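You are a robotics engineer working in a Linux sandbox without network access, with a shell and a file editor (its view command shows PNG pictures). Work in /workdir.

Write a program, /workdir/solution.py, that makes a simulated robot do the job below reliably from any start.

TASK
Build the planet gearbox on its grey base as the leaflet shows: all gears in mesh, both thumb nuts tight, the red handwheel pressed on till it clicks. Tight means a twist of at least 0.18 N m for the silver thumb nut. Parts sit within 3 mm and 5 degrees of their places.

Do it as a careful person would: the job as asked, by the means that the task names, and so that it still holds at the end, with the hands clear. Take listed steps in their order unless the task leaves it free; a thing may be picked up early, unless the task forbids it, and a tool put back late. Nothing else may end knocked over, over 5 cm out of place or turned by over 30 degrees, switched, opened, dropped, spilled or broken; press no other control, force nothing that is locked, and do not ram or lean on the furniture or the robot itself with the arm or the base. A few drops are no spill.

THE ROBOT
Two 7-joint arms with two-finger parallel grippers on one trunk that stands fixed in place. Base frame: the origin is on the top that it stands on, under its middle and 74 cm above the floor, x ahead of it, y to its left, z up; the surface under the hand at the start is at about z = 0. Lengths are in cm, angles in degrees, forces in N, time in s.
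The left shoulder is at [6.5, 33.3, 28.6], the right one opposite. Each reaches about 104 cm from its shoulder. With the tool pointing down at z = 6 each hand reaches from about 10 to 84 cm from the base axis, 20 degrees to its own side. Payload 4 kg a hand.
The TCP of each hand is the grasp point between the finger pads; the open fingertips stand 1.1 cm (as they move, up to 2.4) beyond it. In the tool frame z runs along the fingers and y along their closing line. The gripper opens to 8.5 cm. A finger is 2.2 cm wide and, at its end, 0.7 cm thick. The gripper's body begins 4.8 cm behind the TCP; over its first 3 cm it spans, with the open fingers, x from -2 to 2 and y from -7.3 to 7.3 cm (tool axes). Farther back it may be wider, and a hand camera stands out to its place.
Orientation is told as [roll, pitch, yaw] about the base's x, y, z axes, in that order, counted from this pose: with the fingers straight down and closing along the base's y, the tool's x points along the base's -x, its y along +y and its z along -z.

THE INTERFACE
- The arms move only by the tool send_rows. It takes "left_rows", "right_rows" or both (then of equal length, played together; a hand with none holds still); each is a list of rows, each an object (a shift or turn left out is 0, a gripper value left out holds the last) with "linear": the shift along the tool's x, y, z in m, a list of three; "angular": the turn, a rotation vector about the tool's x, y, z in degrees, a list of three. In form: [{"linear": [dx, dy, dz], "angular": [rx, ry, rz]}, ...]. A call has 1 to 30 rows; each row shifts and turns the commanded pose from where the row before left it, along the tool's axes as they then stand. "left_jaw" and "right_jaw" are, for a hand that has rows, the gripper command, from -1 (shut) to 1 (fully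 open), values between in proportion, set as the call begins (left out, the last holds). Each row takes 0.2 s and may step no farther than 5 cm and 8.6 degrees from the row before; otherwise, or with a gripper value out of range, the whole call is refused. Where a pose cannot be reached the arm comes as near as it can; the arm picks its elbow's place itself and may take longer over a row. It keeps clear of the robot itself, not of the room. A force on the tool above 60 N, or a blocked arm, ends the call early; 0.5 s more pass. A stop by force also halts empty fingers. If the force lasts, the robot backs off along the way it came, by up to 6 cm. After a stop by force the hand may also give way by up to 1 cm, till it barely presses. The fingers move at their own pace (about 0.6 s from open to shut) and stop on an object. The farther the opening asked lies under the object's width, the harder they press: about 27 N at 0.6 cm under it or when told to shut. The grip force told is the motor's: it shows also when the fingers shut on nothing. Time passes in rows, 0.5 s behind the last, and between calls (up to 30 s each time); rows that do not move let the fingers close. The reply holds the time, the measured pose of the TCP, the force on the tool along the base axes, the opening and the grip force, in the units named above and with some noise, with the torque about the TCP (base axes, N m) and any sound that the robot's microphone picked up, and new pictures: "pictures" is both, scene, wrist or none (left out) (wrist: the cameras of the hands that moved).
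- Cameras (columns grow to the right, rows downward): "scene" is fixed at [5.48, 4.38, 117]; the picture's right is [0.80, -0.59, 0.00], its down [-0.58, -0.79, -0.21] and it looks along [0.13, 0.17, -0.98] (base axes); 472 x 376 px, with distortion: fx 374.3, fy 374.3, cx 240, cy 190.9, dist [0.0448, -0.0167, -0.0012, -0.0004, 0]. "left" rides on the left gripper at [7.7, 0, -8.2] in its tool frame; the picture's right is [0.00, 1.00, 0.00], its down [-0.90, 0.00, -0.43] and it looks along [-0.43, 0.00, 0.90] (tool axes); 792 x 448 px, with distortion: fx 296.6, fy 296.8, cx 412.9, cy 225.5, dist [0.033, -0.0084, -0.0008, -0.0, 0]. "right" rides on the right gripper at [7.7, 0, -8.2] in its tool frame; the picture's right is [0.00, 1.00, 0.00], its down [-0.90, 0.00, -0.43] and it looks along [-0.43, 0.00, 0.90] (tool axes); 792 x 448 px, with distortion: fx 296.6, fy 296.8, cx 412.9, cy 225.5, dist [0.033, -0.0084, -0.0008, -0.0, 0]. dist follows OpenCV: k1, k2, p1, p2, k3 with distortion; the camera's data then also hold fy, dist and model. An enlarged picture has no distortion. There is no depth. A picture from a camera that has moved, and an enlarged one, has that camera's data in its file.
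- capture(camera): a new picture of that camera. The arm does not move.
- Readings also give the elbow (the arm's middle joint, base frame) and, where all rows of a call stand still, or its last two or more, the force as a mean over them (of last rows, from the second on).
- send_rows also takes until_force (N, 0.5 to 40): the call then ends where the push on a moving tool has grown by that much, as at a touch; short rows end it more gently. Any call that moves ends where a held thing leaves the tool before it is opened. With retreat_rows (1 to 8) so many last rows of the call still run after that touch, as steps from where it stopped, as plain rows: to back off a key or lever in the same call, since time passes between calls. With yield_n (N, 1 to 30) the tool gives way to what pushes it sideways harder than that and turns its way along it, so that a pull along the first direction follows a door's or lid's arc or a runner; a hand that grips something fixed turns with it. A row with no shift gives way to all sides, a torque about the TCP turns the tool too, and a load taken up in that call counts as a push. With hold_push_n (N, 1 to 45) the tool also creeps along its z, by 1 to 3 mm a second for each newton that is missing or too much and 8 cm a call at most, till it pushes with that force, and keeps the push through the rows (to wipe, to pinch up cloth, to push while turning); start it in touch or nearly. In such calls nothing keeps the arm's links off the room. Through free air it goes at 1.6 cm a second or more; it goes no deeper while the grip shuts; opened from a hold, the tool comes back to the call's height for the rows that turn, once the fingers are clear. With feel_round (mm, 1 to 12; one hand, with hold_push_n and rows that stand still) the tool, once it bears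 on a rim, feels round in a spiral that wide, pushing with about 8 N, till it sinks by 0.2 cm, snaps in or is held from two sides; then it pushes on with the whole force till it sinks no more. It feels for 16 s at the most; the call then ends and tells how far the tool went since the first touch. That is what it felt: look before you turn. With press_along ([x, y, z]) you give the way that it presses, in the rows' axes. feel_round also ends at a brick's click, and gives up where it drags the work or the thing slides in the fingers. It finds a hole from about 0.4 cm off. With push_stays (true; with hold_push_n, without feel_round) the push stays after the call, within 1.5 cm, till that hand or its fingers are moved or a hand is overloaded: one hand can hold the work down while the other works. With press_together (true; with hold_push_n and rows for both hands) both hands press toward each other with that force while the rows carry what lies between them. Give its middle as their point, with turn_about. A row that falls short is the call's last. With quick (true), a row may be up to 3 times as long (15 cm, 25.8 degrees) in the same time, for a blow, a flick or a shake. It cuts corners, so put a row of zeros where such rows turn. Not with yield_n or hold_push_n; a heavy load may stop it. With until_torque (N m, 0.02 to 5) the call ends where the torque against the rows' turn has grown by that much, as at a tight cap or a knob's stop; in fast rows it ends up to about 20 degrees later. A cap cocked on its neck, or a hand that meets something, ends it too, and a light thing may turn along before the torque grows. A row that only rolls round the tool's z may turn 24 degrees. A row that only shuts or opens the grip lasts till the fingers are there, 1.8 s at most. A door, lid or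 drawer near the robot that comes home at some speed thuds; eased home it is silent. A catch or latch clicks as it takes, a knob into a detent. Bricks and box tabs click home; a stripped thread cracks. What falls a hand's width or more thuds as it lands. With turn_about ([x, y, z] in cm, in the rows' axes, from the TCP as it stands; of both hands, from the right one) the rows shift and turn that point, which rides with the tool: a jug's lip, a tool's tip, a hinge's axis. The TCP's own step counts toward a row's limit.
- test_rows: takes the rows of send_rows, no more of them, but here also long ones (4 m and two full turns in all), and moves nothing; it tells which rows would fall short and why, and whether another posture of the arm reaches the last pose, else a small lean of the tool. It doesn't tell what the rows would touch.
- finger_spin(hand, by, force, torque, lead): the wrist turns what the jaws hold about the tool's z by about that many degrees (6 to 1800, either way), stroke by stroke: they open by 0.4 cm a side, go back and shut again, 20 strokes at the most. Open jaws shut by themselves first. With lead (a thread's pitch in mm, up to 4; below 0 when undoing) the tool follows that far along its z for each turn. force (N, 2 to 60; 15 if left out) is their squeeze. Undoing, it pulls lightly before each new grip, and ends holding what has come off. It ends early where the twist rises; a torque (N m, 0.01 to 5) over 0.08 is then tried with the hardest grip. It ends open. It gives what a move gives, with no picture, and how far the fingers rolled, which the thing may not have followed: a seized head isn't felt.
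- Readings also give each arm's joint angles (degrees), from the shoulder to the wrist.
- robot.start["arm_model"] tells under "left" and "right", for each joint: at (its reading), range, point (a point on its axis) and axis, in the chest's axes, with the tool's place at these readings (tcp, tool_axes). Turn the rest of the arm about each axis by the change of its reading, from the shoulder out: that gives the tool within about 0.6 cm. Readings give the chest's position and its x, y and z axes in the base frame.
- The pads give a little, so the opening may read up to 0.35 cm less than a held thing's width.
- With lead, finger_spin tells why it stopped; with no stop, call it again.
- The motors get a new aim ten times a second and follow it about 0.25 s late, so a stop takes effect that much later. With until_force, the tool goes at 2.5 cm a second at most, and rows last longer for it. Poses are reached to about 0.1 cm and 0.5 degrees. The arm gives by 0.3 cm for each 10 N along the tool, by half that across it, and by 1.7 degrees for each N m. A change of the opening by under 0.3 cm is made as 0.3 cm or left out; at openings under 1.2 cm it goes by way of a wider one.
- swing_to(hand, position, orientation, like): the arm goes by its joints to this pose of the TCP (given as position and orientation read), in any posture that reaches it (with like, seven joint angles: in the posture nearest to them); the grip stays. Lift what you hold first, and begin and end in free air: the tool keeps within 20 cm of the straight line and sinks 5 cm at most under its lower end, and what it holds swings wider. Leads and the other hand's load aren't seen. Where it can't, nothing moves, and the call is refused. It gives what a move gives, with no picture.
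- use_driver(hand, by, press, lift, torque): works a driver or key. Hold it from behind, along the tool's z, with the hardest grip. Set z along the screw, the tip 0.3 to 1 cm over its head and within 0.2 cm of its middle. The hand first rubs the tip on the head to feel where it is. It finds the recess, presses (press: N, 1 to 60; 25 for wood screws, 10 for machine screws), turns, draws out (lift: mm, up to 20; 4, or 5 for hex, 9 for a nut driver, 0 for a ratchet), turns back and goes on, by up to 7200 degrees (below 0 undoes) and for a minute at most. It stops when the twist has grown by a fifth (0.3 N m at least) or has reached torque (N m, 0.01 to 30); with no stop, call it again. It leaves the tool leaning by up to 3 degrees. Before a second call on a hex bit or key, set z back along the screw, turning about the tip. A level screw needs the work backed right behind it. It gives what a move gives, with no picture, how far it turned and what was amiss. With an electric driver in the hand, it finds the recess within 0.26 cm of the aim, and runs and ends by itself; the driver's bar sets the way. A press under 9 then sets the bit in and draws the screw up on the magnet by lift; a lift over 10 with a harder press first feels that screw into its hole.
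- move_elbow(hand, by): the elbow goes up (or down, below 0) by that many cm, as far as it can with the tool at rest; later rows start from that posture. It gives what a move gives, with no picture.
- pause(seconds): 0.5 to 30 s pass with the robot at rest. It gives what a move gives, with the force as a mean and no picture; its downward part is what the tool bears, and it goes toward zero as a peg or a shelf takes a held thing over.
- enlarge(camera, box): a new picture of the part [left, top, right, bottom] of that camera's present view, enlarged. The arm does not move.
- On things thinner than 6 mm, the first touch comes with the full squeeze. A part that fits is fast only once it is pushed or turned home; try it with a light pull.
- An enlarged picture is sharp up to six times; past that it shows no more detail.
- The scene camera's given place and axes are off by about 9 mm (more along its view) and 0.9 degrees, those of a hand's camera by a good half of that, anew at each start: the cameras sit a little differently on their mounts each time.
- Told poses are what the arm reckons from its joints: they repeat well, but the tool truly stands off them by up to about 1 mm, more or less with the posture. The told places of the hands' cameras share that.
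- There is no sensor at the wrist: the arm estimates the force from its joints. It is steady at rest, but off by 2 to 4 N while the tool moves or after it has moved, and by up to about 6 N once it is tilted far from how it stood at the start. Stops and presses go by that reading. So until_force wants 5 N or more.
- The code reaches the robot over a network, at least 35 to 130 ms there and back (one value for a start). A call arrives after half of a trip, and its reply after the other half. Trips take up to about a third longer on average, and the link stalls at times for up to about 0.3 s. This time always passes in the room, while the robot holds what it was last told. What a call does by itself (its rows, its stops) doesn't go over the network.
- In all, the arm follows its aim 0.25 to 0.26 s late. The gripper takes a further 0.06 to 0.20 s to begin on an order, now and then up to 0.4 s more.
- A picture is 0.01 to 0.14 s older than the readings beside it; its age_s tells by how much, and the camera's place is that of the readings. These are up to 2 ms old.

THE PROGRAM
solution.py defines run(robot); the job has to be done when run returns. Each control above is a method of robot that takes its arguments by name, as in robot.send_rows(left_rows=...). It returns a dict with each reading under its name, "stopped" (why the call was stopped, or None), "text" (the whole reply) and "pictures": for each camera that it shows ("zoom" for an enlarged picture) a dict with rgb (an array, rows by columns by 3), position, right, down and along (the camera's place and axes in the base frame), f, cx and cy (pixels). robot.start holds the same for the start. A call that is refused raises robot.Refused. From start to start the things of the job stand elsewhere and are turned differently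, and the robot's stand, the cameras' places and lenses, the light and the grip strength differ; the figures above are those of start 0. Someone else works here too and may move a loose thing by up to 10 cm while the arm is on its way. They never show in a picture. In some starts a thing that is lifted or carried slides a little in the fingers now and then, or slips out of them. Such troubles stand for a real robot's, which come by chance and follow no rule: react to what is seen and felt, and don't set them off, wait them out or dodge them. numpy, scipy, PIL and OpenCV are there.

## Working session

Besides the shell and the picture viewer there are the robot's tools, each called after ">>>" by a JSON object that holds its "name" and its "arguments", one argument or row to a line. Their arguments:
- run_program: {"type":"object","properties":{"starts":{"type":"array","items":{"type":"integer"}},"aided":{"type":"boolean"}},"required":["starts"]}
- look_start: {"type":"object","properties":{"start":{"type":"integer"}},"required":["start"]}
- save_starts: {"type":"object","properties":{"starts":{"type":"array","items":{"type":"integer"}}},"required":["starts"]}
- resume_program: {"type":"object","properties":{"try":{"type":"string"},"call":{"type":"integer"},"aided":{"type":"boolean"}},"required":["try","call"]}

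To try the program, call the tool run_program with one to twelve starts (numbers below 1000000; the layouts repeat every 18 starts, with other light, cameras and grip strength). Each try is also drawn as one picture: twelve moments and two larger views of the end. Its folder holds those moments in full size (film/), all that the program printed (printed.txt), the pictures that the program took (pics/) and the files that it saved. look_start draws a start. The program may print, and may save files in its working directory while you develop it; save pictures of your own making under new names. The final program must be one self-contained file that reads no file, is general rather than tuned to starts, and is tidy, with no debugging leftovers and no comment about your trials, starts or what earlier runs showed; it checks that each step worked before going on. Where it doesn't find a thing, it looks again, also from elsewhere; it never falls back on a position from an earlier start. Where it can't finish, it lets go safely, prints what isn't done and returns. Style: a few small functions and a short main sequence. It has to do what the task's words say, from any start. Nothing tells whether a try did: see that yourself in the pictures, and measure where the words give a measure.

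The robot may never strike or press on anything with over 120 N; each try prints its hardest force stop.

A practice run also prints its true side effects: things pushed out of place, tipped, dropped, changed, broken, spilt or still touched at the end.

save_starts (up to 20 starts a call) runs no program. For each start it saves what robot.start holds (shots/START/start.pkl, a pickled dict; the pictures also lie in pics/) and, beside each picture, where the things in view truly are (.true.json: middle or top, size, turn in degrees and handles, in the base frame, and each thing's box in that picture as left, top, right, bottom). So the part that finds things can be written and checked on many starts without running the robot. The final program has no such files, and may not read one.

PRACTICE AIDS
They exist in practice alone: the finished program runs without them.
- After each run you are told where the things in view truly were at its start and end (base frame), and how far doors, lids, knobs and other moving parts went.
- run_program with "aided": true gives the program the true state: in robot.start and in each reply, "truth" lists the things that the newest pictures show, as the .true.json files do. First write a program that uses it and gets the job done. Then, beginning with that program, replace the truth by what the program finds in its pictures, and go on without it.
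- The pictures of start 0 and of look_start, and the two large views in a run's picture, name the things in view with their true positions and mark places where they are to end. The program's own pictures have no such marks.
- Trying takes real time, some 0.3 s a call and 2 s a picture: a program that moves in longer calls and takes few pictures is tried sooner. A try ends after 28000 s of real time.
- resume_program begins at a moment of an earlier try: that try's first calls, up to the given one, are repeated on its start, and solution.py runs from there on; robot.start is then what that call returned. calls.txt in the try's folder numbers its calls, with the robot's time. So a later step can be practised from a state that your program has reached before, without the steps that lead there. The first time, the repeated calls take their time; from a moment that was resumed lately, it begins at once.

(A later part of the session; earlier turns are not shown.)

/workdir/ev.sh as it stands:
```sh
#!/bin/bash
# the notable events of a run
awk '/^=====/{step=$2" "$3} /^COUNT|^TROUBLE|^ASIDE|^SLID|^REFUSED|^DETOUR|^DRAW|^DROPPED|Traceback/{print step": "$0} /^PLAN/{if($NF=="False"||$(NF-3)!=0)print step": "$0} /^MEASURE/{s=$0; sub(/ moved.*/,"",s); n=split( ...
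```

>>> {"name": "run_program", "arguments": {
  "starts": [36,37,34,38,39,40,41,42]
}}

```text
start 36: the program ran to its end; ended at 3233 s after 1403 calls; force stops 0; side effects: none; picture: runs/027_start36/film.png
truly, at the start (base frame, cm): steel axle middle [50.5, -24.2, 2.3], turned -122.0 degrees; blue planet gear middle [13.4, 47.6, 1.2], turned 89.0 degrees; steel axle middle [16.9, -3.7, 2.3], turned 143.0 degrees; blue planet gear middle [14.6, 63.3, 1.2], turned 115.0 degrees; steel axle middle [37.7, 2.1, 2.3], turned -12.0 degrees; blue planet gear middle [47.5, 57.0, 1.2], turned -158.0 degrees; orange sun gear middle [48.6, 14.8, 1.8], turned 64.0 degrees; plywood ring gear middle [30.7, 47.0, 0.7], turned -118.0 degrees; clear bridge plate middle [44.5, -4.4, 0.5], turned -91.0 degrees; black spacer middle [23.7, 0.3, 1.3], turned -69.0 degrees; black spacer middle [28.0, 8.6, 1.3], turned -17.0 degrees; brass collar bush middle [11.7, -10.6, 0.9], turned 116.0 degrees; silver thumb nut middle [18.7, -11.6, 0.9], turned -174.0 degrees; silver thumb nut middle [22.1, 9.5, 0.9], turned 99.0 degrees; red handwheel middle [34.4, -21.8, 1.2], turned -24.0 degrees; axle holder middle [34.3, -3.0, 0.8], turned -90.0 degrees
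truly, at the end (base frame, cm): steel axle middle [32.5, 19.4, 2.7], turned -77.0 degrees; blue planet gear middle [37.9, 22.5, 2.8], turned 15.0 degrees; steel axle middle [32.5, 25.6, 2.7], turned 147.0 degrees; blue planet gear middle [32.5, 25.6, 2.8], turned 14.0 degrees; steel axle middle [37.9, 22.5, 2.7], turned 17.0 degrees; blue planet gear middle [32.5, 19.4, 2.8], turned 75.0 degrees; orange sun gear middle [34.3, 22.5, 3.9], turned -59.0 degrees; plywood ring gear middle [34.3, 22.5, 2.3], turned -40.0 degrees; clear bridge plate middle [35.2, 22.5, 4.5], turned -90.0 degrees; black spacer middle [34.3, 31.4, 2.8], turned -39.0 degrees; black spacer middle [34.3, 13.8, 2.8], turned -10.0 degrees; brass collar bush middle [34.3, 22.5, 5.0], turned 175.0 degrees; silver thumb nut middle [34.3, 13.7, 5.8], turned -156.0 degrees; silver thumb nut middle [34.3, 31.3, 5.8], turned -39.0 degrees; red handwheel middle [34.3, 22.5, 7.3], turned 82.0 degrees
The gearbox is built.

start 37: the program crashed; ended at 688 s after 317 calls; force stops 0; side effects: none; picture: runs/027_start37/film.png
truly, at the start (base frame, cm): steel axle middle [37.9, -28.8, 2.3], turned 49.0 degrees; steel axle middle [42.3, -17.3, 2.3], turned -113.0 degrees; steel axle middle [45.8, 10.2, 2.3], turned -43.0 degrees; blue planet gear middle [32.6, 51.2, 1.2], turned 13.0 degrees; orange sun gear middle [46.7, 1.7, 3.3], turned -12.0 degrees; plywood ring gear middle [37.7, 36.9, 0.7], turned 161.0 degrees; clear bridge plate middle [55.3, -13.0, 0.5], turned -148.0 degrees; black spacer middle [22.3, -20.7, 1.3], turned 170.0 degrees; black spacer middle [40.7, -5.6, 1.3], turned -117.0 degrees; brass collar bush middle [19.5, 3.9, 0.9], turned -29.0 degrees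; silver thumb nut middle [16.7, -13.7, 0.9], turned -127.0 degrees; red handwheel middle [47.9, -26.2, 1.2], turned -21.0 degrees; gearbox leaflet middle [61.6, 20.8, 13.3], turned -92.0 degrees; axle holder middle [34.3, -13.0, 0.8], turned -90.0 degrees; black heel post middle [33.7, -56.5, 2.6], turned -90.0 degrees
truly, at the end (base frame, cm): steel axle middle [39.1, 5.4, 2.2], turned 60.0 degrees; blue planet gear middle [24.1, 52.1, 1.2], turned -130.0 degrees; steel axle middle [32.5, 15.6, 2.7], turned -81.0 degrees; blue planet gear middle [21.0, 26.8, 1.2], turned -150.0 degrees; steel axle middle [37.9, 12.5, 2.7], turned -14.0 degrees; blue planet gear middle [32.6, 51.2, 1.2], turned 13.0 degrees; orange sun gear middle [46.7, 1.7, 3.3], turned -12.0 degrees; plywood ring gear middle [37.7, 36.9, 0.7], turned 161.0 degrees; clear bridge plate middle [55.3, -13.0, 0.5], turned -148.0 degrees; black spacer middle [22.3, -20.7, 1.3], turned 170.0 degrees; black spacer middle [40.7, -5.6, 1.3], turned -117.0 degrees; brass collar bush middle [19.5, 3.9, 0.9], turned -29.0 degrees; silver thumb nut middle [16.7, -13.7, 0.9], turned -127.0 degrees; silver thumb nut middle [14.5, -7.3, 0.9], turned 103.0 degrees; red handwheel middle [47.9, -26.2, 1.2], turned -21.0 degrees; axle holder middle [34.3, -13.0, 0.8], turned -90.0 degrees
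 _run_module_as_main
  File "<frozen runpy>", line 88, in _run_code
  File "solution.py", line 1525, in run
    step(bench, *details)
    ~~~~^^^^^^^^^^^^^^^^^
  File "solution.py", line 1599, in f
    step(bench, *d)
    ~~~~^^^^^^^^^^^
  File "solution.py", line 1414, in install
    plan = fetch(bench, kind, goals)
  File "solution.py", line 1236, in fetch
    if plan := take(bench, part, goals):
               ~~~~^^^^^^^^^^^^^^^^^^^^
  File "solution.py", line 1212, in take
    if not measure(bench, part, plan and plan.hand, plan and above(part, plan)):
           ~~~~~~~^^^^^^^^^^^^^^^^^^^^^^^^^^^^^^^^^^^^^^^^^^^^^^^^^^^^^^^^^^^^^
  File "solution.py", line 1015, in measure
    found = recognise(bench, views, [part.kind], part.middle, 1.6, [part]) if views else part
            ~~~~~~~~~^^^^^^^^^^^^^^^^^^^^^^^^^^^^^^^^^^^^^^^^^^^^^^^^^^^^^
  File "solution.py", line 913, in recognise
    found = max((resting(kind, *way) for kind in kinds), key=lambda thing: thing.score)
  File "solution.py", line 913, in <genexpr>
    found = max((resting(kind, *way) for kind in kinds), key=lambda thing: thing.score)
                 ~~~~~~~^^^^^^^^^^^^
  File "solution.py", line 907, in resting
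    pose, score = best_fit(views, kind, guesses, reach, leeway, [hint.pose for hint in (*hints, best) if hint and hint.kind == kind])
                  ~~~~~~~~^^^^^^^^^^^^^^^^^^^^^^^^^^^^^^^^^^^^^^^^^^^^^^^^^^^^^^^^^^^^^^^^^^^^^^^^^^^^^^^^^^^^^^^^^^^^^^^^^^^^^^^^^^^
  File "solution.py", line 896, in best_fit
    guesses = likely_poses(views, solid, guesses, grid(reach / 4, reach / 40), tolerance / 2, 4)
  File "solution.py", line 338, in likely_poses
    scores = sum(view.agreement(solid, pose, shifts, tolerance) for view in views)
  File "solution.py", line 338, in <genexpr>
    scores = sum(view.agreement(solid, pose, shifts, tolerance) for view in views)
                 ~~~~~~~~~~~~~~^^^^^^^^^^^^^^^^^^^^^^^^^^^^^^^^
  File "solution.py", line 312, in agreement
    _, pixels, normals, in_sight = self.edges_of(solid, pose)
                                   ~~~~~~~~~~~~~^^^^^^^^^^^^^
  File "solution.py", line 271, in edges_of
    return points[shown], pixels, unit(further - pixels)[:, ::-1] * [1, -1], len(shown) / len(facing)
                                                                             ~~~~~~~~~~~^~~~~~~~~~~~~
ZeroDivisionError: division by zero

start 34: the program ran to its end; ended at 2711 s after 1188 calls; force stops 0; side effects: none; picture: runs/027_start34/film.png
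truly, at the start (base frame, cm): steel axle middle [5.7, -25.1, 2.3], turned 135.0 degrees; blue planet gear middle [37.8, 21.7, 1.2], turned -116.0 degrees; steel axle middle [4.7, -16.2, 2.3], turned 131.0 degrees; blue planet gear middle [44.3, 42.0, 1.2], turned 16.0 degrees; steel axle middle [42.7, -28.2, 2.3], turned -176.0 degrees; blue planet gear middle [37.3, 29.7, 1.2], turned 67.0 degrees; orange sun gear middle [37.9, -17.0, 3.3], turned -35.0 degrees; plywood ring gear middle [23.6, 23.8, 0.7], turned -56.0 degrees; clear bridge plate middle [46.8, -35.5, 0.5], turned 0.0 degrees; black spacer middle [41.7, 7.7, 1.3], turned 11.0 degrees; black spacer middle [15.0, -1.0, 1.3], turned 69.0 degrees; brass collar bush middle [18.0, -33.1, 0.9], turned 21.0 degrees; silver thumb nut middle [24.1, -52.5, 0.9], turned 125.0 degrees; silver thumb nut middle [15.9, -5.9, 0.9], turned -173.0 degrees; red handwheel middle [28.9, -44.0, 1.2], turned -131.0 degrees; gearbox leaflet middle [57.0, 6.7, 13.3], turned -93.0 degrees
truly, at the end (base frame, cm): blue planet gear middle [27.5, -0.6, 2.8], turned -74.0 degrees; steel axle middle [27.5, 5.6, 2.7], turned 56.0 degrees; blue planet gear middle [27.5, 5.6, 2.8], turned -43.0 degrees; steel axle middle [32.9, 2.5, 2.7], turned -132.0 degrees; blue planet gear middle [32.9, 2.5, 2.8], turned 107.0 degrees; orange sun gear middle [29.3, 2.5, 3.9], turned -31.0 degrees; plywood ring gear middle [29.2, 2.5, 2.3], turned -80.0 degrees; clear bridge plate middle [30.2, 2.5, 4.5], turned -90.0 degrees; black spacer middle [29.3, 11.3, 2.8], turned 40.0 degrees; black spacer middle [29.3, -6.3, 2.8], turned -11.0 degrees; brass collar bush middle [29.3, 2.5, 5.0], turned 6.0 degrees; silver thumb nut middle [29.3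, 11.3, 5.8], turned -138.0 degrees; silver thumb nut middle [29.3, -6.3, 5.8], turned -107.0 degrees; red handwheel middle [29.3, 2.5, 7.3], turned -41.0 degrees
The gearbox is built.

start 38: the program ran to its end; ended at 2874 s after 1275 calls; force stops 0; side effects: none; picture: runs/027_start38/film.png
truly, at the start (base frame, cm): steel axle middle [47.0, 11.5, 2.3], turned -116.0 degrees; blue planet gear middle [44.5, 45.0, 1.2], turned -18.0 degrees; steel axle middle [58.6, -23.5, 2.3], turned 23.0 degrees; blue planet gear middle [41.4, 37.2, 1.2], turned 59.0 degrees; steel axle middle [30.9, -26.4, 2.3], turned 10.0 degrees; orange sun gear middle [27.4, -36.5, 3.3], turned -88.0 degrees; plywood ring gear middle [27.0, 31.9, 0.7], turned 68.0 degrees; clear bridge plate middle [44.1, -13.0, 0.5], turned -90.0 degrees; black spacer middle [42.0, 0.3, 1.3], turned -90.0 degrees; black spacer middle [26.8, -1.0, 1.3], turned -114.0 degrees; brass collar bush middle [55.5, -14.7, 0.9], turned 16.0 degrees; silver thumb nut middle [47.1, 2.9, 0.9], turned -19.0 degrees; silver thumb nut middle [22.2, -15.0, 0.9], turned 75.0 degrees; red handwheel middle [36.1, -37.0, 1.2], turned -100.0 degrees; axle holder middle [34.3, -13.0, 0.8], turned -90.0 degrees; gearbox leaflet middle [61.9, 11.0, 13.3], turned -87.0 degrees
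truly, at the end (base frame, cm): steel axle middle [37.9, 12.5, 2.7], turned -132.0 degrees; blue planet gear middle [32.5, 15.6, 2.8], turned 45.0 degrees; steel axle middle [32.5, 9.4, 2.7], turned 19.0 degrees; blue planet gear middle [37.9, 12.5, 2.8], turned 44.0 degrees; steel axle middle [32.5, 15.6, 2.7], turned 56.0 degrees; blue planet gear middle [32.5, 9.4, 2.8], turned -77.0 degrees; orange sun gear middle [34.3, 12.5, 3.9], turned 30.0 degrees; plywood ring gear middle [34.3, 12.4, 2.3], turned 40.0 degrees; clear bridge plate middle [35.3, 12.5, 4.5], turned -90.0 degrees; black spacer middle [34.3, 21.3, 2.8], turned -8.0 degrees; black spacer middle [34.3, 3.7, 2.8], turned -68.0 degrees; brass collar bush middle [34.3, 12.5, 5.0], turned 115.0 degrees; silver thumb nut middle [34.3, 3.7, 5.8], turned -24.0 degrees; silver thumb nut middle [34.3, 21.3, 5.8], turned 175.0 degrees; red handwheel middle [34.3, 12.5, 7.3], turned -41.0 degrees
The gearbox is built.

start 39: the program ran to its end; ended at 2985 s after 1299 calls; force stops 0; side effects: none; picture: runs/027_start39/film.png
truly, at the start (base frame, cm): steel axle middle [44.0, -2.3, 2.3], turned 130.0 degrees; blue planet gear middle [30.9, 35.5, 1.2], turned -135.0 degrees; steel axle middle [26.0, 12.4, 2.3], turned 17.0 degrees; blue planet gear middle [44.9, 43.7, 1.2], turned 151.0 degrees; steel axle middle [48.3, 0.0, 2.3], turned -39.0 degrees; blue planet gear middle [35.5, 59.0, 1.2], turned 128.0 degrees; orange sun gear middle [51.1, -14.1, 3.3], turned -108.0 degrees; plywood ring gear middle [15.1, 54.9, 0.7], turned 13.0 degrees; clear bridge plate middle [52.1, -25.0, 0.5], turned 104.0 degrees; black spacer middle [19.0, -3.2, 1.3], turned 155.0 degrees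; black spacer middle [20.0, 25.5, 1.3], turned 95.0 degrees; brass collar bush middle [16.6, -9.3, 0.9], turned 132.0 degrees; silver thumb nut middle [24.3, -21.6, 0.9], turned -5.0 degrees; silver thumb nut middle [22.3, -27.0, 0.9], turned -180.0 degrees; red handwheel middle [16.0, -20.4, 1.2], turned -11.0 degrees; gearbox leaflet middle [61.9, 13.7, 13.3], turned -91.0 degrees
truly, at the end (base frame, cm): steel axle middle [32.5, 15.6, 2.7], turned 161.0 degrees; blue planet gear middle [37.9, 12.5, 2.8], turned -165.0 degrees; steel axle middle [37.9, 12.5, 2.7], turned 17.0 degrees; blue planet gear middle [32.5, 9.4, 2.8], turned 74.0 degrees; steel axle middle [32.5, 9.4, 2.7], turned -38.0 degrees; blue planet gear middle [32.5, 15.6, 2.8], turned 14.0 degrees; orange sun gear middle [34.3, 12.5, 3.9], turned -59.0 degrees; plywood ring gear middle [34.3, 12.5, 2.3], turned 170.0 degrees; clear bridge plate middle [35.3, 12.5, 4.5], turned -90.0 degrees; black spacer middle [34.3, 21.2, 2.8], turned 111.0 degrees; silver thumb nut middle [34.3, 3.7, 5.8], turned 0.0 degrees; silver thumb nut middle [34.3, 21.3, 5.8], turned -146.0 degrees; red handwheel middle [34.3, 12.5, 7.3], turned 54.0 degrees
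The gearbox is built.

start 40: the program ran to its end; ended at 4256 s after 1921 calls; force stops 0; side effects: none; picture: runs/027_start40/film.png
truly, at the start (base frame, cm): steel axle middle [18.2, 23.0, 2.3], turned 90.0 degrees; blue planet gear middle [9.9, 45.6, 1.2], turned 132.0 degrees; steel axle middle [27.5, 4.4, 2.3], turned -73.0 degrees; blue planet gear middle [21.6, 45.3, 1.2], turned 75.0 degrees; steel axle middle [58.5, 2.7, 2.3], turned -158.0 degrees; blue planet gear middle [15.0, 54.5, 1.2], turned 171.0 degrees; orange sun gear middle [27.8, -11.7, 3.3], turned 88.0 degrees; plywood ring gear middle [36.9, 46.1, 0.7], turned 110.0 degrees; clear bridge plate middle [43.1, -1.6, 0.5], turned -89.0 degrees; black spacer middle [27.1, -0.9, 1.3], turned -177.0 degrees; brass collar bush middle [51.5, -24.6, 0.9], turned 123.0 degrees; silver thumb nut middle [41.7, -29.1, 0.9], turned -176.0 degrees; silver thumb nut middle [30.5, -21.7, 0.9], turned -96.0 degrees; red handwheel middle [19.0, -14.0, 1.2], turned 105.0 degrees; gearbox leaflet middle [61.1, 31.2, 13.3], turned -89.0 degrees; axle holder middle [34.3, -3.0, 0.8], turned -90.0 degrees
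truly, at the end (base frame, cm): steel axle middle [37.9, 22.5, 2.7], turned 103.0 degrees; blue planet gear middle [32.5, 25.6, 2.8], turned -127.0 degrees; steel axle middle [32.5, 25.6, 2.7], turned -35.0 degrees; blue planet gear middle [37.9, 22.5, 2.8], turned -127.0 degrees; steel axle middle [32.5, 19.4, 2.7], turned 34.0 degrees; blue planet gear middle [32.5, 19.4, 2.8], turned 166.0 degrees; orange sun gear middle [34.3, 22.5, 3.9], turned 54.0 degrees; plywood ring gear middle [34.4, 23.1, 3.4], turned -32.0 degrees; clear bridge plate middle [35.3, 22.5, 4.5], turned -90.0 degrees; black spacer middle [34.4, 13.7, 2.9], turned 15.0 degrees; black spacer middle [34.3, 31.3, 2.9], turned 54.0 degrees; silver thumb nut middle [34.3, 31.3, 5.9], turned 90.0 degrees; silver thumb nut middle [34.3, 13.7, 5.9], turned 1.0 degrees; red handwheel middle [34.3, 22.5, 7.3], turned 166.0 degrees
The gearbox is built.

start 41: the program ran to its end; ended at 3083 s after 1389 calls; force stops 0; side effects: none; picture: runs/027_start41/film.png
truly, at the start (base frame, cm): steel axle middle [21.1, -19.3, 2.3], turned 10.0 degrees; blue planet gear middle [40.1, 5.5, 1.2], turned 42.0 degrees; steel axle middle [6.6, -23.9, 2.3], turned 23.0 degrees; blue planet gear middle [7.6, 22.9, 1.2], turned 106.0 degrees; steel axle middle [25.0, -64.8, 2.3], turned 42.0 degrees; blue planet gear middle [39.2, 26.0, 1.2], turned -123.0 degrees; orange sun gear middle [35.0, -25.9, 2.9], turned -127.0 degrees; plywood ring gear middle [27.1, 7.9, 0.7], turned -99.0 degrees; clear bridge plate middle [39.1, -38.0, 0.5], turned -90.0 degrees; black spacer middle [13.8, -17.2, 1.3], turned 164.0 degrees; black spacer middle [46.5, -43.8, 1.3], turned 16.0 degrees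; brass collar bush middle [17.1, -49.6, 0.9], turned 127.0 degrees; silver thumb nut middle [49.6, -34.3, 0.9], turned -128.0 degrees; silver thumb nut middle [40.7, -19.8, 0.9], turned 36.0 degrees; red handwheel middle [13.5, -57.1, 1.2], turned -164.0 degrees; gearbox leaflet middle [55.9, -4.4, 13.3], turned -95.0 degrees
truly, at the end (base frame, cm): steel axle middle [32.9, -12.5, 2.7], turned 26.0 degrees; blue planet gear middle [27.4, -15.6, 2.8], turned 74.0 degrees; steel axle middle [27.5, -9.4, 2.7], turned -81.0 degrees; blue planet gear middle [27.5, -9.4, 2.8], turned -103.0 degrees; blue planet gear middle [32.9, -12.5, 2.8], turned 134.0 degrees; orange sun gear middle [29.3, -12.5, 3.9], turned -32.0 degrees; plywood ring gear middle [29.2, -12.5, 2.3], turned 129.0 degrees; clear bridge plate middle [30.2, -12.5, 4.5], turned -90.0 degrees; black spacer middle [29.3, -21.3, 2.8], turned 137.0 degrees; black spacer middle [29.3, -3.8, 2.8], turned 120.0 degrees; brass collar bush middle [29.3, -12.5, 5.0], turned -129.0 degrees; silver thumb nut middle [29.3, -3.7, 5.8], turned -83.0 degrees; silver thumb nut middle [29.3, -21.3, 5.8], turned 98.0 degrees; red handwheel middle [29.3, -12.5, 7.3], turned -50.0 degrees
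The gearbox is built.

start 42: the program ran to its end; ended at 2813 s after 1269 calls; force stops 0; side effects: none; picture: runs/027_start42/film.png
truly, at the start (base frame, cm): steel axle middle [52.7, -14.3, 2.3], turned -97.0 degrees; blue planet gear middle [18.6, 45.5, 1.2], turned 150.0 degrees; steel axle middle [47.1, 23.7, 2.3], turned -108.0 degrees; blue planet gear middle [18.8, 37.6, 1.2], turned -126.0 degrees; steel axle middle [45.2, 7.0, 2.3], turned -82.0 degrees; blue planet gear middle [24.0, 26.7, 1.2], turned 63.0 degrees; orange sun gear middle [18.9, -25.6, 3.3], turned 16.0 degrees; plywood ring gear middle [43.3, 50.6, 0.7], turned -117.0 degrees; clear bridge plate middle [44.1, -13.0, 0.5], turned -90.0 degrees; black spacer middle [49.6, -28.8, 1.3], turned 30.0 degrees; black spacer middle [17.1, -35.2, 1.3], turned 155.0 degrees; brass collar bush middle [37.4, -36.3, 0.9], turned 128.0 degrees; silver thumb nut middle [13.4, -5.7, 0.9], turned 95.0 degrees; silver thumb nut middle [46.2, 0.9, 0.9], turned 41.0 degrees; red handwheel middle [24.1, -14.9, 1.2], turned -74.0 degrees; gearbox leaflet middle [60.9, 13.4, 13.3], turned -90.0 degrees
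truly, at the end (base frame, cm): steel axle middle [32.5, 9.4, 2.7], turned 68.0 degrees; blue planet gear middle [32.5, 15.6, 2.8], turned 16.0 degrees; steel axle middle [32.5, 15.6, 2.7], turned -124.0 degrees; blue planet gear middle [37.9, 12.5, 2.8], turned -13.0 degrees; steel axle middle [37.9, 12.5, 2.7], turned -79.0 degrees; blue planet gear middle [32.5, 9.4, 2.8], turned -75.0 degrees; orange sun gear middle [34.3, 12.5, 3.9], turned 59.0 degrees; plywood ring gear middle [34.2, 12.5, 2.3], turned -59.0 degrees; clear bridge plate middle [35.3, 12.5, 4.5], turned -90.0 degrees; black spacer middle [34.2, 3.7, 2.8], turned 118.0 degrees; black spacer middle [34.2, 21.3, 2.8], turned 79.0 degrees; brass collar bush middle [34.3, 12.5, 5.0], turned -170.0 degrees; silver thumb nut middle [34.3, 3.7, 5.8], turned 94.0 degrees; silver thumb nut middle [34.3, 21.3, 5.8], turned -58.0 degrees; red handwheel middle [34.3, 12.5, 7.3], turned -60.0 degrees
The gearbox is built.
```

```bash
cd /workdir; W=125 ./ev.sh 027_start40 | grep -v "DETOUR\|on purpose" | head -70; grep "^SEAT" runs/027_start40/log.txt | tail -n 22 | sed 's/  */ /g'
```

```text
: COUNT {} odd []
2 axle: DROPPED axle [1.69 0.82 8.07] [34.3 20.17 10.84]
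2 axle: SEAT axle [-0.09 0.11 -0.1 ] [-0.05 0.04 0. ] 0.17
2 axle: SEAT axle [-0.08 -0.06 -0.13] [ 0.1 0.09 -0. ] 0.13
2 axle: SEAT axle [-0.13 0.06 -0.05] [ 0.06 -0.05 -0. ] 0.16
4 planet: PLAN planet right [ 75.96 66.72 47.63 9.92 42.99 -22.69] 24 3.7 58 True
4 planet: DROPPED planet [4.5 0.09 7.46] [42.42 22.52 10.16]
5 planet: PLAN planet left [ 71.73 37.67 136.02 0.61 36.31 0.12] 30 3.7 63 False
5 planet: ASIDE planet [18.34 6.46 0. ] 0 [-63.38 45.31 105.67 -1.8 58.89 -2.09]
6 planet: PLAN planet left [ 67.17 30.86 134.52 0.18 26.62 0.18] 12 3.7 48 True
7 ring: DROPPED ring [2.63 3.4 7.53] [36.93 26.01 9.8 ]
7 ring: PLAN ring left [-2.77 45.41 99.15 -1.37 66.01 -1.2 ] 31 3.3 48 False
7 ring: SLID change [-0.29 -0.07 0.12] [0.44 0.75 1.68] 0.85
7 ring: ASIDE ring [26.21 54.48 -0.01] 0 [ 58.5 35.1 126.02 -0.1 29.44 -1.43]
7 ring: SLID change [-0.02 0. -1.13] [-0.07 0.06 -0.01] 0.86
7 ring: TROUBLE the ring does not go into its seat
7 ring: ASIDE ring [34.2 58.5 -0.01] 0 [ 33.13 38.38 118.94 -0.03 22.59 -6.85]
7 ring: SEAT ring [-0.09 0.06 0.01] [-0.03 -0.09 7.83] 0.51
8 spacer: DROPPED spacer [-1.54 -1.2 7.57] [32.79 12.53 10.42]
8 spacer: SEAT spacer [-0.06 0.07 -0.02] [ 0.06 -0. -0. ] 0.27
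8 spacer: SEAT spacer [ 0.06 -0.11 0.11] [-0.08 0.1 0. ] 0.22
8 spacer: SEAT spacer [-0.09 0.08 0.01] [0.01 0.12 0. ] 0.27
8 spacer: PLAN spacer left [-37.47 30.12 127.07 0.36 22.03 -85.23] 1 3.6 34 True
12 thumb: TROUBLE the left hand was stopped on its way
12 thumb: PLAN nut left [-55.7 45.88 89.26 0.15 46.32 34.18] 1 4.3 33 True
14 thumb: DROPPED nut [-0.32 -0.82 4.4 ] [34.01 30.39 10.94]
14 thumb: SEAT nut [-0.09 -0.08 0.1 ] [-0.01 -0.03 -0. ] 0.16
14 thumb: TROUBLE no nut is to be found where it can be gripped
14 thumb: SEAT nut [ 0.02 0.06 -0.53] [-0.01 0.09 0. ] 0.54
14 thumb: SEAT nut [-0.01 0.1 -0.53] [-0.11 -0.01 0. ] 0.53
14 thumb: SEAT nut [-0.02 -0.11 -0.03] [ 0. 0.01 -0. ] 0.12
14 thumb: TROUBLE no nut is to be found where it can be gripped
14 thumb: SEAT nut [-0.09 -0.09 0.1 ] [-0.06 0.01 0. ] 0.17
14 thumb: PLAN nut right [ 43.17 57.19 83.44 69.32 54.67 -130.51] 51 4.3 121 False
14 thumb: ASIDE nut [46.52 -6.3 1.35] 90 [ 7.95 50.56 106.66 63.56 46.03 32.52]
14 thumb: PLAN nut right [ 55.5 70.72 58.83 -31.02 91.6 148.76] 50 4.3 94 False
14 thumb: ASIDE nut [ 34.41 -21.5 0.01] 0 [-15.93 45.92 128.17 57.72 42.59 8.41]
SEAT ring [0.07 0.14 0.15] [ 0.23 -0.35 8.16] 0.64
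SEAT spacer [-0.06 0.07 -0.02] [ 0.06 -0. -0. ] 0.27
SEAT spacer [ 0.06 -0.11 0.11] [-0.08 0.1 0. ] 0.22
SEAT spacer [-0.09 0.08 0.01] [0.01 0.12 0. ] 0.27
SEAT spacer [0.01 0.04 0. ] [-0.54 0.18 0. ] 0.98
SEAT spacer [0.02 0.01 0.07] [ 0.35 -0.14 -0. ] 0.95
SEAT plate [-0.01 -0.06 0.11] [-0.25 0.3 0.07] 0.92
SEAT bush [ 0.01 -0.06 0.08] [-0.57 0.15 0. ] 0.97
SEAT nut [-0.06 -0.01 0.01] [0. 0.37 0. ] 0.98
SEAT nut [-0.02 -0. -0.02] [-0.27 -0.22 -0. ] 0.99
SEAT nut [-0.04 0.09 -0.38] [-0.06 -0.02 0. ] 0.59
SEAT nut [-0.09 -0.08 0.1 ] [-0.01 -0.03 -0. ] 0.16
SEAT nut [-0.06 0.11 -0.41] [-0.06 -0.01 0. ] 0.56
SEAT nut [ 0.02 0.06 -0.53] [-0.01 0.09 0. ] 0.54
SEAT nut [-0.01 0.1 -0.53] [-0.11 -0.01 0. ] 0.53
SEAT nut [-0.02 -0.11 -0.03] [ 0. 0.01 -0. ] 0.12
SEAT nut [ 0.05 0.1 -0.17] [-0.14 0.12 0. ] 0.58
SEAT nut [-0.09 -0.09 0.1 ] [-0.06 0.01 0. ] 0.17
SEAT nut [-0.02 0.06 -0.64] [-0.09 0.01 0. ] 0.57
SEAT nut [-0. -0.01 0.04] [-0.08 0.31 0. ] 0.99
SEAT nut [ 0.06 -0.01 -0.01] [-0.01 -0.25 -0. ] 0.96
SEAT wheel [-0.07 0.04 -0.05] [0.25 0.59 0. ] 0.97
```

```bash
cd /workdir; ls; wc -l src/*.py; cat src/h_fit.py
```

```text
__pycache__
dev
ev.sh
lg.sh
mk.sh
mkd.sh
pics
runs
shots
solution.py
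src
start0
sum.py
  227 src/a_shapes.py
  155 src/b_vision.py
  176 src/c_arm.py
  176 src/d_bench.py
   78 src/e_base.py
  209 src/f_parts.py
  262 src/g_grip.py
  189 src/h_fit.py
   59 src/i_main.py
 1531 total


# ---------------------------------------------------------------- fitting

ATTEMPTS = 14
NUT_DOWN, LEAD, TWIST = 3.4, 1.25, 0.35


def mesh_turn(bench, kind):
    """The turn at which a gear's teeth fall between those of the gears that are there."""
    suns, planets = ([bearing((inv(bench.base) @ gear.pose)[:, 0]) for gear in bench.fitted(name)] for name in ("sun", "planet"))
    if kind == "planet":
        return 15 - suns[0]
    return bearing(polar(1, 12 * np.array(planets)).sum(0)) / 36 if kind == "ring" else 0


def seats(bench, base, kind, place):
    """All the poses that put a part in its place on the base."""
    turns = mesh_turn(bench, kind) + np.arange(0, 360, KINDS[kind].period or 15)
    return [base @ frame((*place, KINDS[kind].level)) @ spin(turn) for turn in turns]


def hover(bench, hand, goals):
    """Brings the held part just over its seat, and returns the seat."""
    load, entry = hand.load, KINDS[hand.load.kind].entry
    for _ in range(3):
        ends = ranked_goals(bench, hand, load.pose, hand.width, goals, least=-0.3)
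        if not ends or lean_of(load.pose @ DOWN) > 36:
            raise Trouble(f"the {load.kind} sits too badly in the fingers")
        goal = ends[0][1]
        tool = goal @ inv(load.pose)
        travel(bench, hand, up(entry + 2) @ tool)
        check_load(hand)
        if norm((goal @ inv(load.pose) - tool)[:3, 3]) < 0.6:
            break
    for height in (0.9, 0.5, 0.25):
        hand.move(up(entry + height) @ goal @ inv(load.pose), step=0.4, until_force=10)
    log('   off', (hand.pose @ load.pose - goal)[:3, 3], turn_of(inv(goal) @ hand.pose @ load.pose))
    return goal


def press(hand, force, **options):
    """Pushes the held part straight down."""
    return hand.send([{}] * 8, hold_push_n=force, press_along=(-hand.pose[2, :3]).tolist(), **options)


def wiggle(hand):
    """Turns the held part to and fro about its axis under a light push."""
    part, held = hand.pose @ hand.load.pose, hand.load.pose
    turns = np.sin(np.radians(np.arange(18, 361, 18))) * 25 / hand.load.solid.radius
    hand.follow([part @ spin(turn) @ inv(held) for turn in turns], hold_push_n=6, press_along=(-hand.pose[2, :3]).tolist())


def sink(hand, goal):
    """Lowers the held part into its seat, feeling for the way where it catches; tells whether it got there."""
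    def height():
        if not holds(hand):
            raise Trouble(f"the {hand.load.kind} has slipped")
        log('   height', (hand.pose @ hand.load.pose - goal)[:3, 3], turn_of(inv(goal) @ hand.pose @ hand.load.pose))
        return (hand.pose @ hand.load.pose - goal)[2, 3]

    hand.move(up(-0.25) @ goal @ inv(hand.load.pose), step=0.15, until_force=6)
    for way in ("press", "press", "feel", "press", "wiggle", "press"):
        if height() < (0.15 if way == "press" else 0.35):
            return True
        if way == "wiggle":
            wiggle(hand)
        else:
            press(hand, 8, **{"feel_round": 3} if way == "feel" else {})
    return height() < 0.35


def put(bench, hand, goals):
    """Puts the held part in its seat and lets go; the handwheel is pressed till it clicks."""
    kind = hand.load.kind
    for _ in range(2):
        goal = hover(bench, hand, goals)
        hand.heard = ""
        if sink(hand, goal):
            for force in (20, 28, 36) if kind == "wheel" else ():
                if not clicked(hand):
                    press(hand, force)
            if kind != "wheel" or clicked(hand):
                return let_go(bench, hand)
        hand.move(up(KINDS[kind].entry + 1.5) @ goal @ inv(hand.load.pose), step=0.5, until_force=20)
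    raise Trouble(f"the {kind} does not go into its seat")


def clicked(hand):
    return "snap" in hand.heard or "click" in hand.heard


def seen_at(bench, hand, kind, seat):
    """The part that the hand's camera sees in a seat, or None."""
    part = Thing(kind, seat, fitted=True)
    screens = [thing for thing in bench.screens(part) if thing.kind != kind or norm(thing.middle - part.middle) > 1]
    view = hand.look(part.middle, 2 * part.solid.size + 3, screens)
    period = KINDS[kind].period % 360
    guess = likely_poses([view], part.solid, [seat @ spin(turn) for turn in np.arange(0, period or 1, 2)], grid(0.1, 0.05), 0.08, 1)[0]
    sight = spin(bearing(view.pose[:3, 3] - part.middle))
    part.pose, score = refine([view], part.solid, guess, (0, 0.1, 0.3, 0.3, 0.3, 0, 3 * bool(KINDS[kind].period)), sight)
    log('SEAT', kind, (part.pose - seat)[:3, 3], turn_of(inv(seat) @ part.pose), round(float(score), 2))
    return part if score > 0.62 and norm((part.pose - seat)[:3, 3]) < 0.35 else None


def inspect(bench, kind, place, level):
    """Looks, from up to three sides, whether a part sits in its place; notes it there if so."""
    hand = min(bench.hands, key=parked)
    seat = hand.base @ frame((*place, level))
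    for attempt in range(3):
        roll = hand.posture(hand.pose)[5]
        sides = (pose for pose in viewpoints(bench, hand, seat[:3, 3], 13) if abs(hand.posture(pose)[5] - roll) > 70)
        near = attempt == 0 and norm((hand.pose - seat)[:3, 3]) < 15
        part = (near or visit(bench, hand, sides)) and seen_at(bench, hand, kind, seat)
        if part:
            part.pose = bench.base @ frame((*place, level)) @ spin(bearing((inv(seat) @ part.pose)[:, 0]))
            bench.things = [thing for thing in bench.things if thing.kind != kind or norm(thing.middle - part.middle) > 1] + [part]
            return True
    return False


def install(bench, kind, place=(0, 0)):
    """Fetches a part and puts it in its place, again and again until it is seen there."""
    bench.mishaps = 0
    for attempt in range(ATTEMPTS):
        try:
            empty_hands(bench)
            goals = seats(bench, bench.base, kind, place)
            if attempt and norm((bench.last_seen - goals[0][:3, 3])[:2]) < 2 and inspect(bench, kind, place, KINDS[kind].level):
                return
            plan = fetch(bench, kind, goals)
            if plan.direct:
                put(bench, plan.hand, seats(bench, plan.hand.base, kind, place))
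        except Trouble as trouble:
            log('TROUBLE', trouble)
            back_off(bench)
    raise Trouble(f"a {kind} could not be fitted")


def back_off(bench):
    bench.mishaps += 1
    for hand in bench.hands:
        if not parked(hand):
            hand.move(up(4) @ hand.pose, step=0.8, until_force=20)


def read_teeth(bench):
    """Looks again how the gears that are in place stand turned."""
    for gear in bench.fitted("sun") + bench.fitted("planet"):
        inspect(bench, gear.kind, apply(inv(bench.base), gear.pose[:3, 3])[:2], KINDS[gear.kind].level)


def turn_nut(bench, place, by):
    """Spins the nut on a stud with the fingers, and returns why that stopped, if it did."""
    width = KINDS["nut"].bands[0].width
    gap = width + 1.2
    at = (*place, NUT_DOWN + 0.9 + fingertip(gap))
    plans = [Plan(hand, tool, width, gap, strain(bench, hand, tool, gap, bench.obstacles(hand, bench.fitted("nut"))) + 10 * parked(hand))
             for hand in bench.hands for tool in [hand.base @ tool_pose(at, heading) for heading in range(0, 360, 30)]]
    plan = min(plans, key=lambda plan: plan.cost)
    hand = plan.hand
    hand.set_gap(gap)
    travel(bench, hand, up(4) @ plan.tool)
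    for height in (2, 0.5, 0):
        if hand.move(up(height) @ plan.tool, step=0.5, until_force=10)["stopped"]:
            raise Trouble("the fingers met something at the nut")
    roll = hand.read("joint angles")[6]
    reply = hand.call("finger_spin", hand=hand.name, by=by, lead=float(np.sign(by) * LEAD), torque=TWIST)
    hand.set_gap(gap)
    hand.move(up(4) @ hand.pose, step=0.8)
    hand.unwind(roll)
    hand.move(up(5) @ plan.tool)
    hand.call("move_elbow", hand=hand.name, by=20)
    return reply["stopped"] or ""


def tighten(bench, place):
    """Screws a nut down until the twist tells that it is tight, and looks that it is down on the plate."""
    for _ in range(8):
        try:
            why = turn_nut(bench, place, 1800)
            if "torque asked for" in why or "too hard" in why:
                if inspect(bench, "nut", place, NUT_DOWN):
                    return
                turn_nut(bench, place, -400)
        except Trouble as trouble:
            log('TROUBLE', trouble)
            back_off(bench)
    raise Trouble("a nut could not be tightened")
```

```bash
cd /workdir; cat src/i_main.py; cat mk.sh mkd.sh ev.sh
```

```text
# ---------------------------------------------------------------- the job

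def survey(robot):
    """Finds the base, the leaflet and the parts."""
    readings = dict(robot.start)
    hands = [Hand(robot, name, readings) for name in ("left", "right")]
    bench = Bench(hands, find_base(hands))
    for hand in hands[::-1]:
        calibrate(bench, hand)
    find_leaflet(bench)
    bench.last_seen = apply(bench.base, (0, 200, 0))
    search(bench, KINDS, 28)
    return bench


def fit_gear(bench, kind, place=(0, 0)):
    read_teeth(bench)
    install(bench, kind, place)


STEPS = [*[("axle", install, "axle", place) for place in AXLE_SEATS],
         ("sun gear", install, "sun"),
         *[("planet gear", fit_gear, "planet", place) for place in AXLE_SEATS],
         ("ring gear", fit_gear, "ring"),
         *[("spacer", install, "spacer", place) for place in STUD_SEATS],
         ("bridge plate", install, "plate"),
         ("collar bush", install, "bush"),
         *[step for place in STUD_SEATS for step in (("thumb nut", install, "nut", place), ("tightening it", tighten, place))],
         ("handwheel", install, "wheel")]


def stand_clear(bench):
    """Puts down what is still held and lifts both hands away."""
    for _ in range(3):
        try:
            empty_hands(bench)
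            for hand in bench.hands:
                if not parked(hand):
                    park(bench, hand)
            return
        except Trouble:
            back_off(bench)


def run(robot):
    bench, steps = None, list(STEPS)
    try:
        bench = survey(robot)
        while steps:
            _, step, *details = steps[0]
            step(bench, *details)
            steps.pop(0)
        print("The gearbox is built.")
    except Trouble as trouble:
        print(f"Stopped: {trouble}. Not done: {', '.join(name for name, *_ in steps)}.")
    if bench:
        stand_clear(bench)
#!/bin/bash
# builds solution.py: the sources, then any development files given
cd /workdir; cat src/[a-z]_*.py "$@" > solution.py; python3 -m py_compile solution.py && wc -l solution.py
#!/bin/bash
# development build; optional: a saved state to resume from, and extra files
cd /workdir; r=$1; shift
./mk.sh dev/dbg.py dev/state.py dev/main.py "$@"
[ -n "$r" ] && sed -i "s#^RESUME = None#RESUME = '/workdir/runs/$r'#" solution.py
true
#!/bin/bash
# the notable events of a run
awk '/^=====/{step=$2" "$3} /^COUNT|^TROUBLE|^ASIDE|^SLID|^REFUSED|^DETOUR|^DRAW|^DROPPED|Traceback/{print step": "$0} /^PLAN/{if($NF=="False"||$(NF-3)!=0)print step": "$0} /^MEASURE/{s=$0; sub(/ moved.*/,"",s); n=split(s,a," "); if(a[n]<0.8)print step": "$0} /^SEAT/{if($NF<0.55 && step!~/gear/)print step": "$0}' /workdir/runs/$1/log.txt | sed 's/  */ /g' | uniq -c | sed 's/^ *1 //; s/^ *//' | cut -c1-${W:-140}
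```

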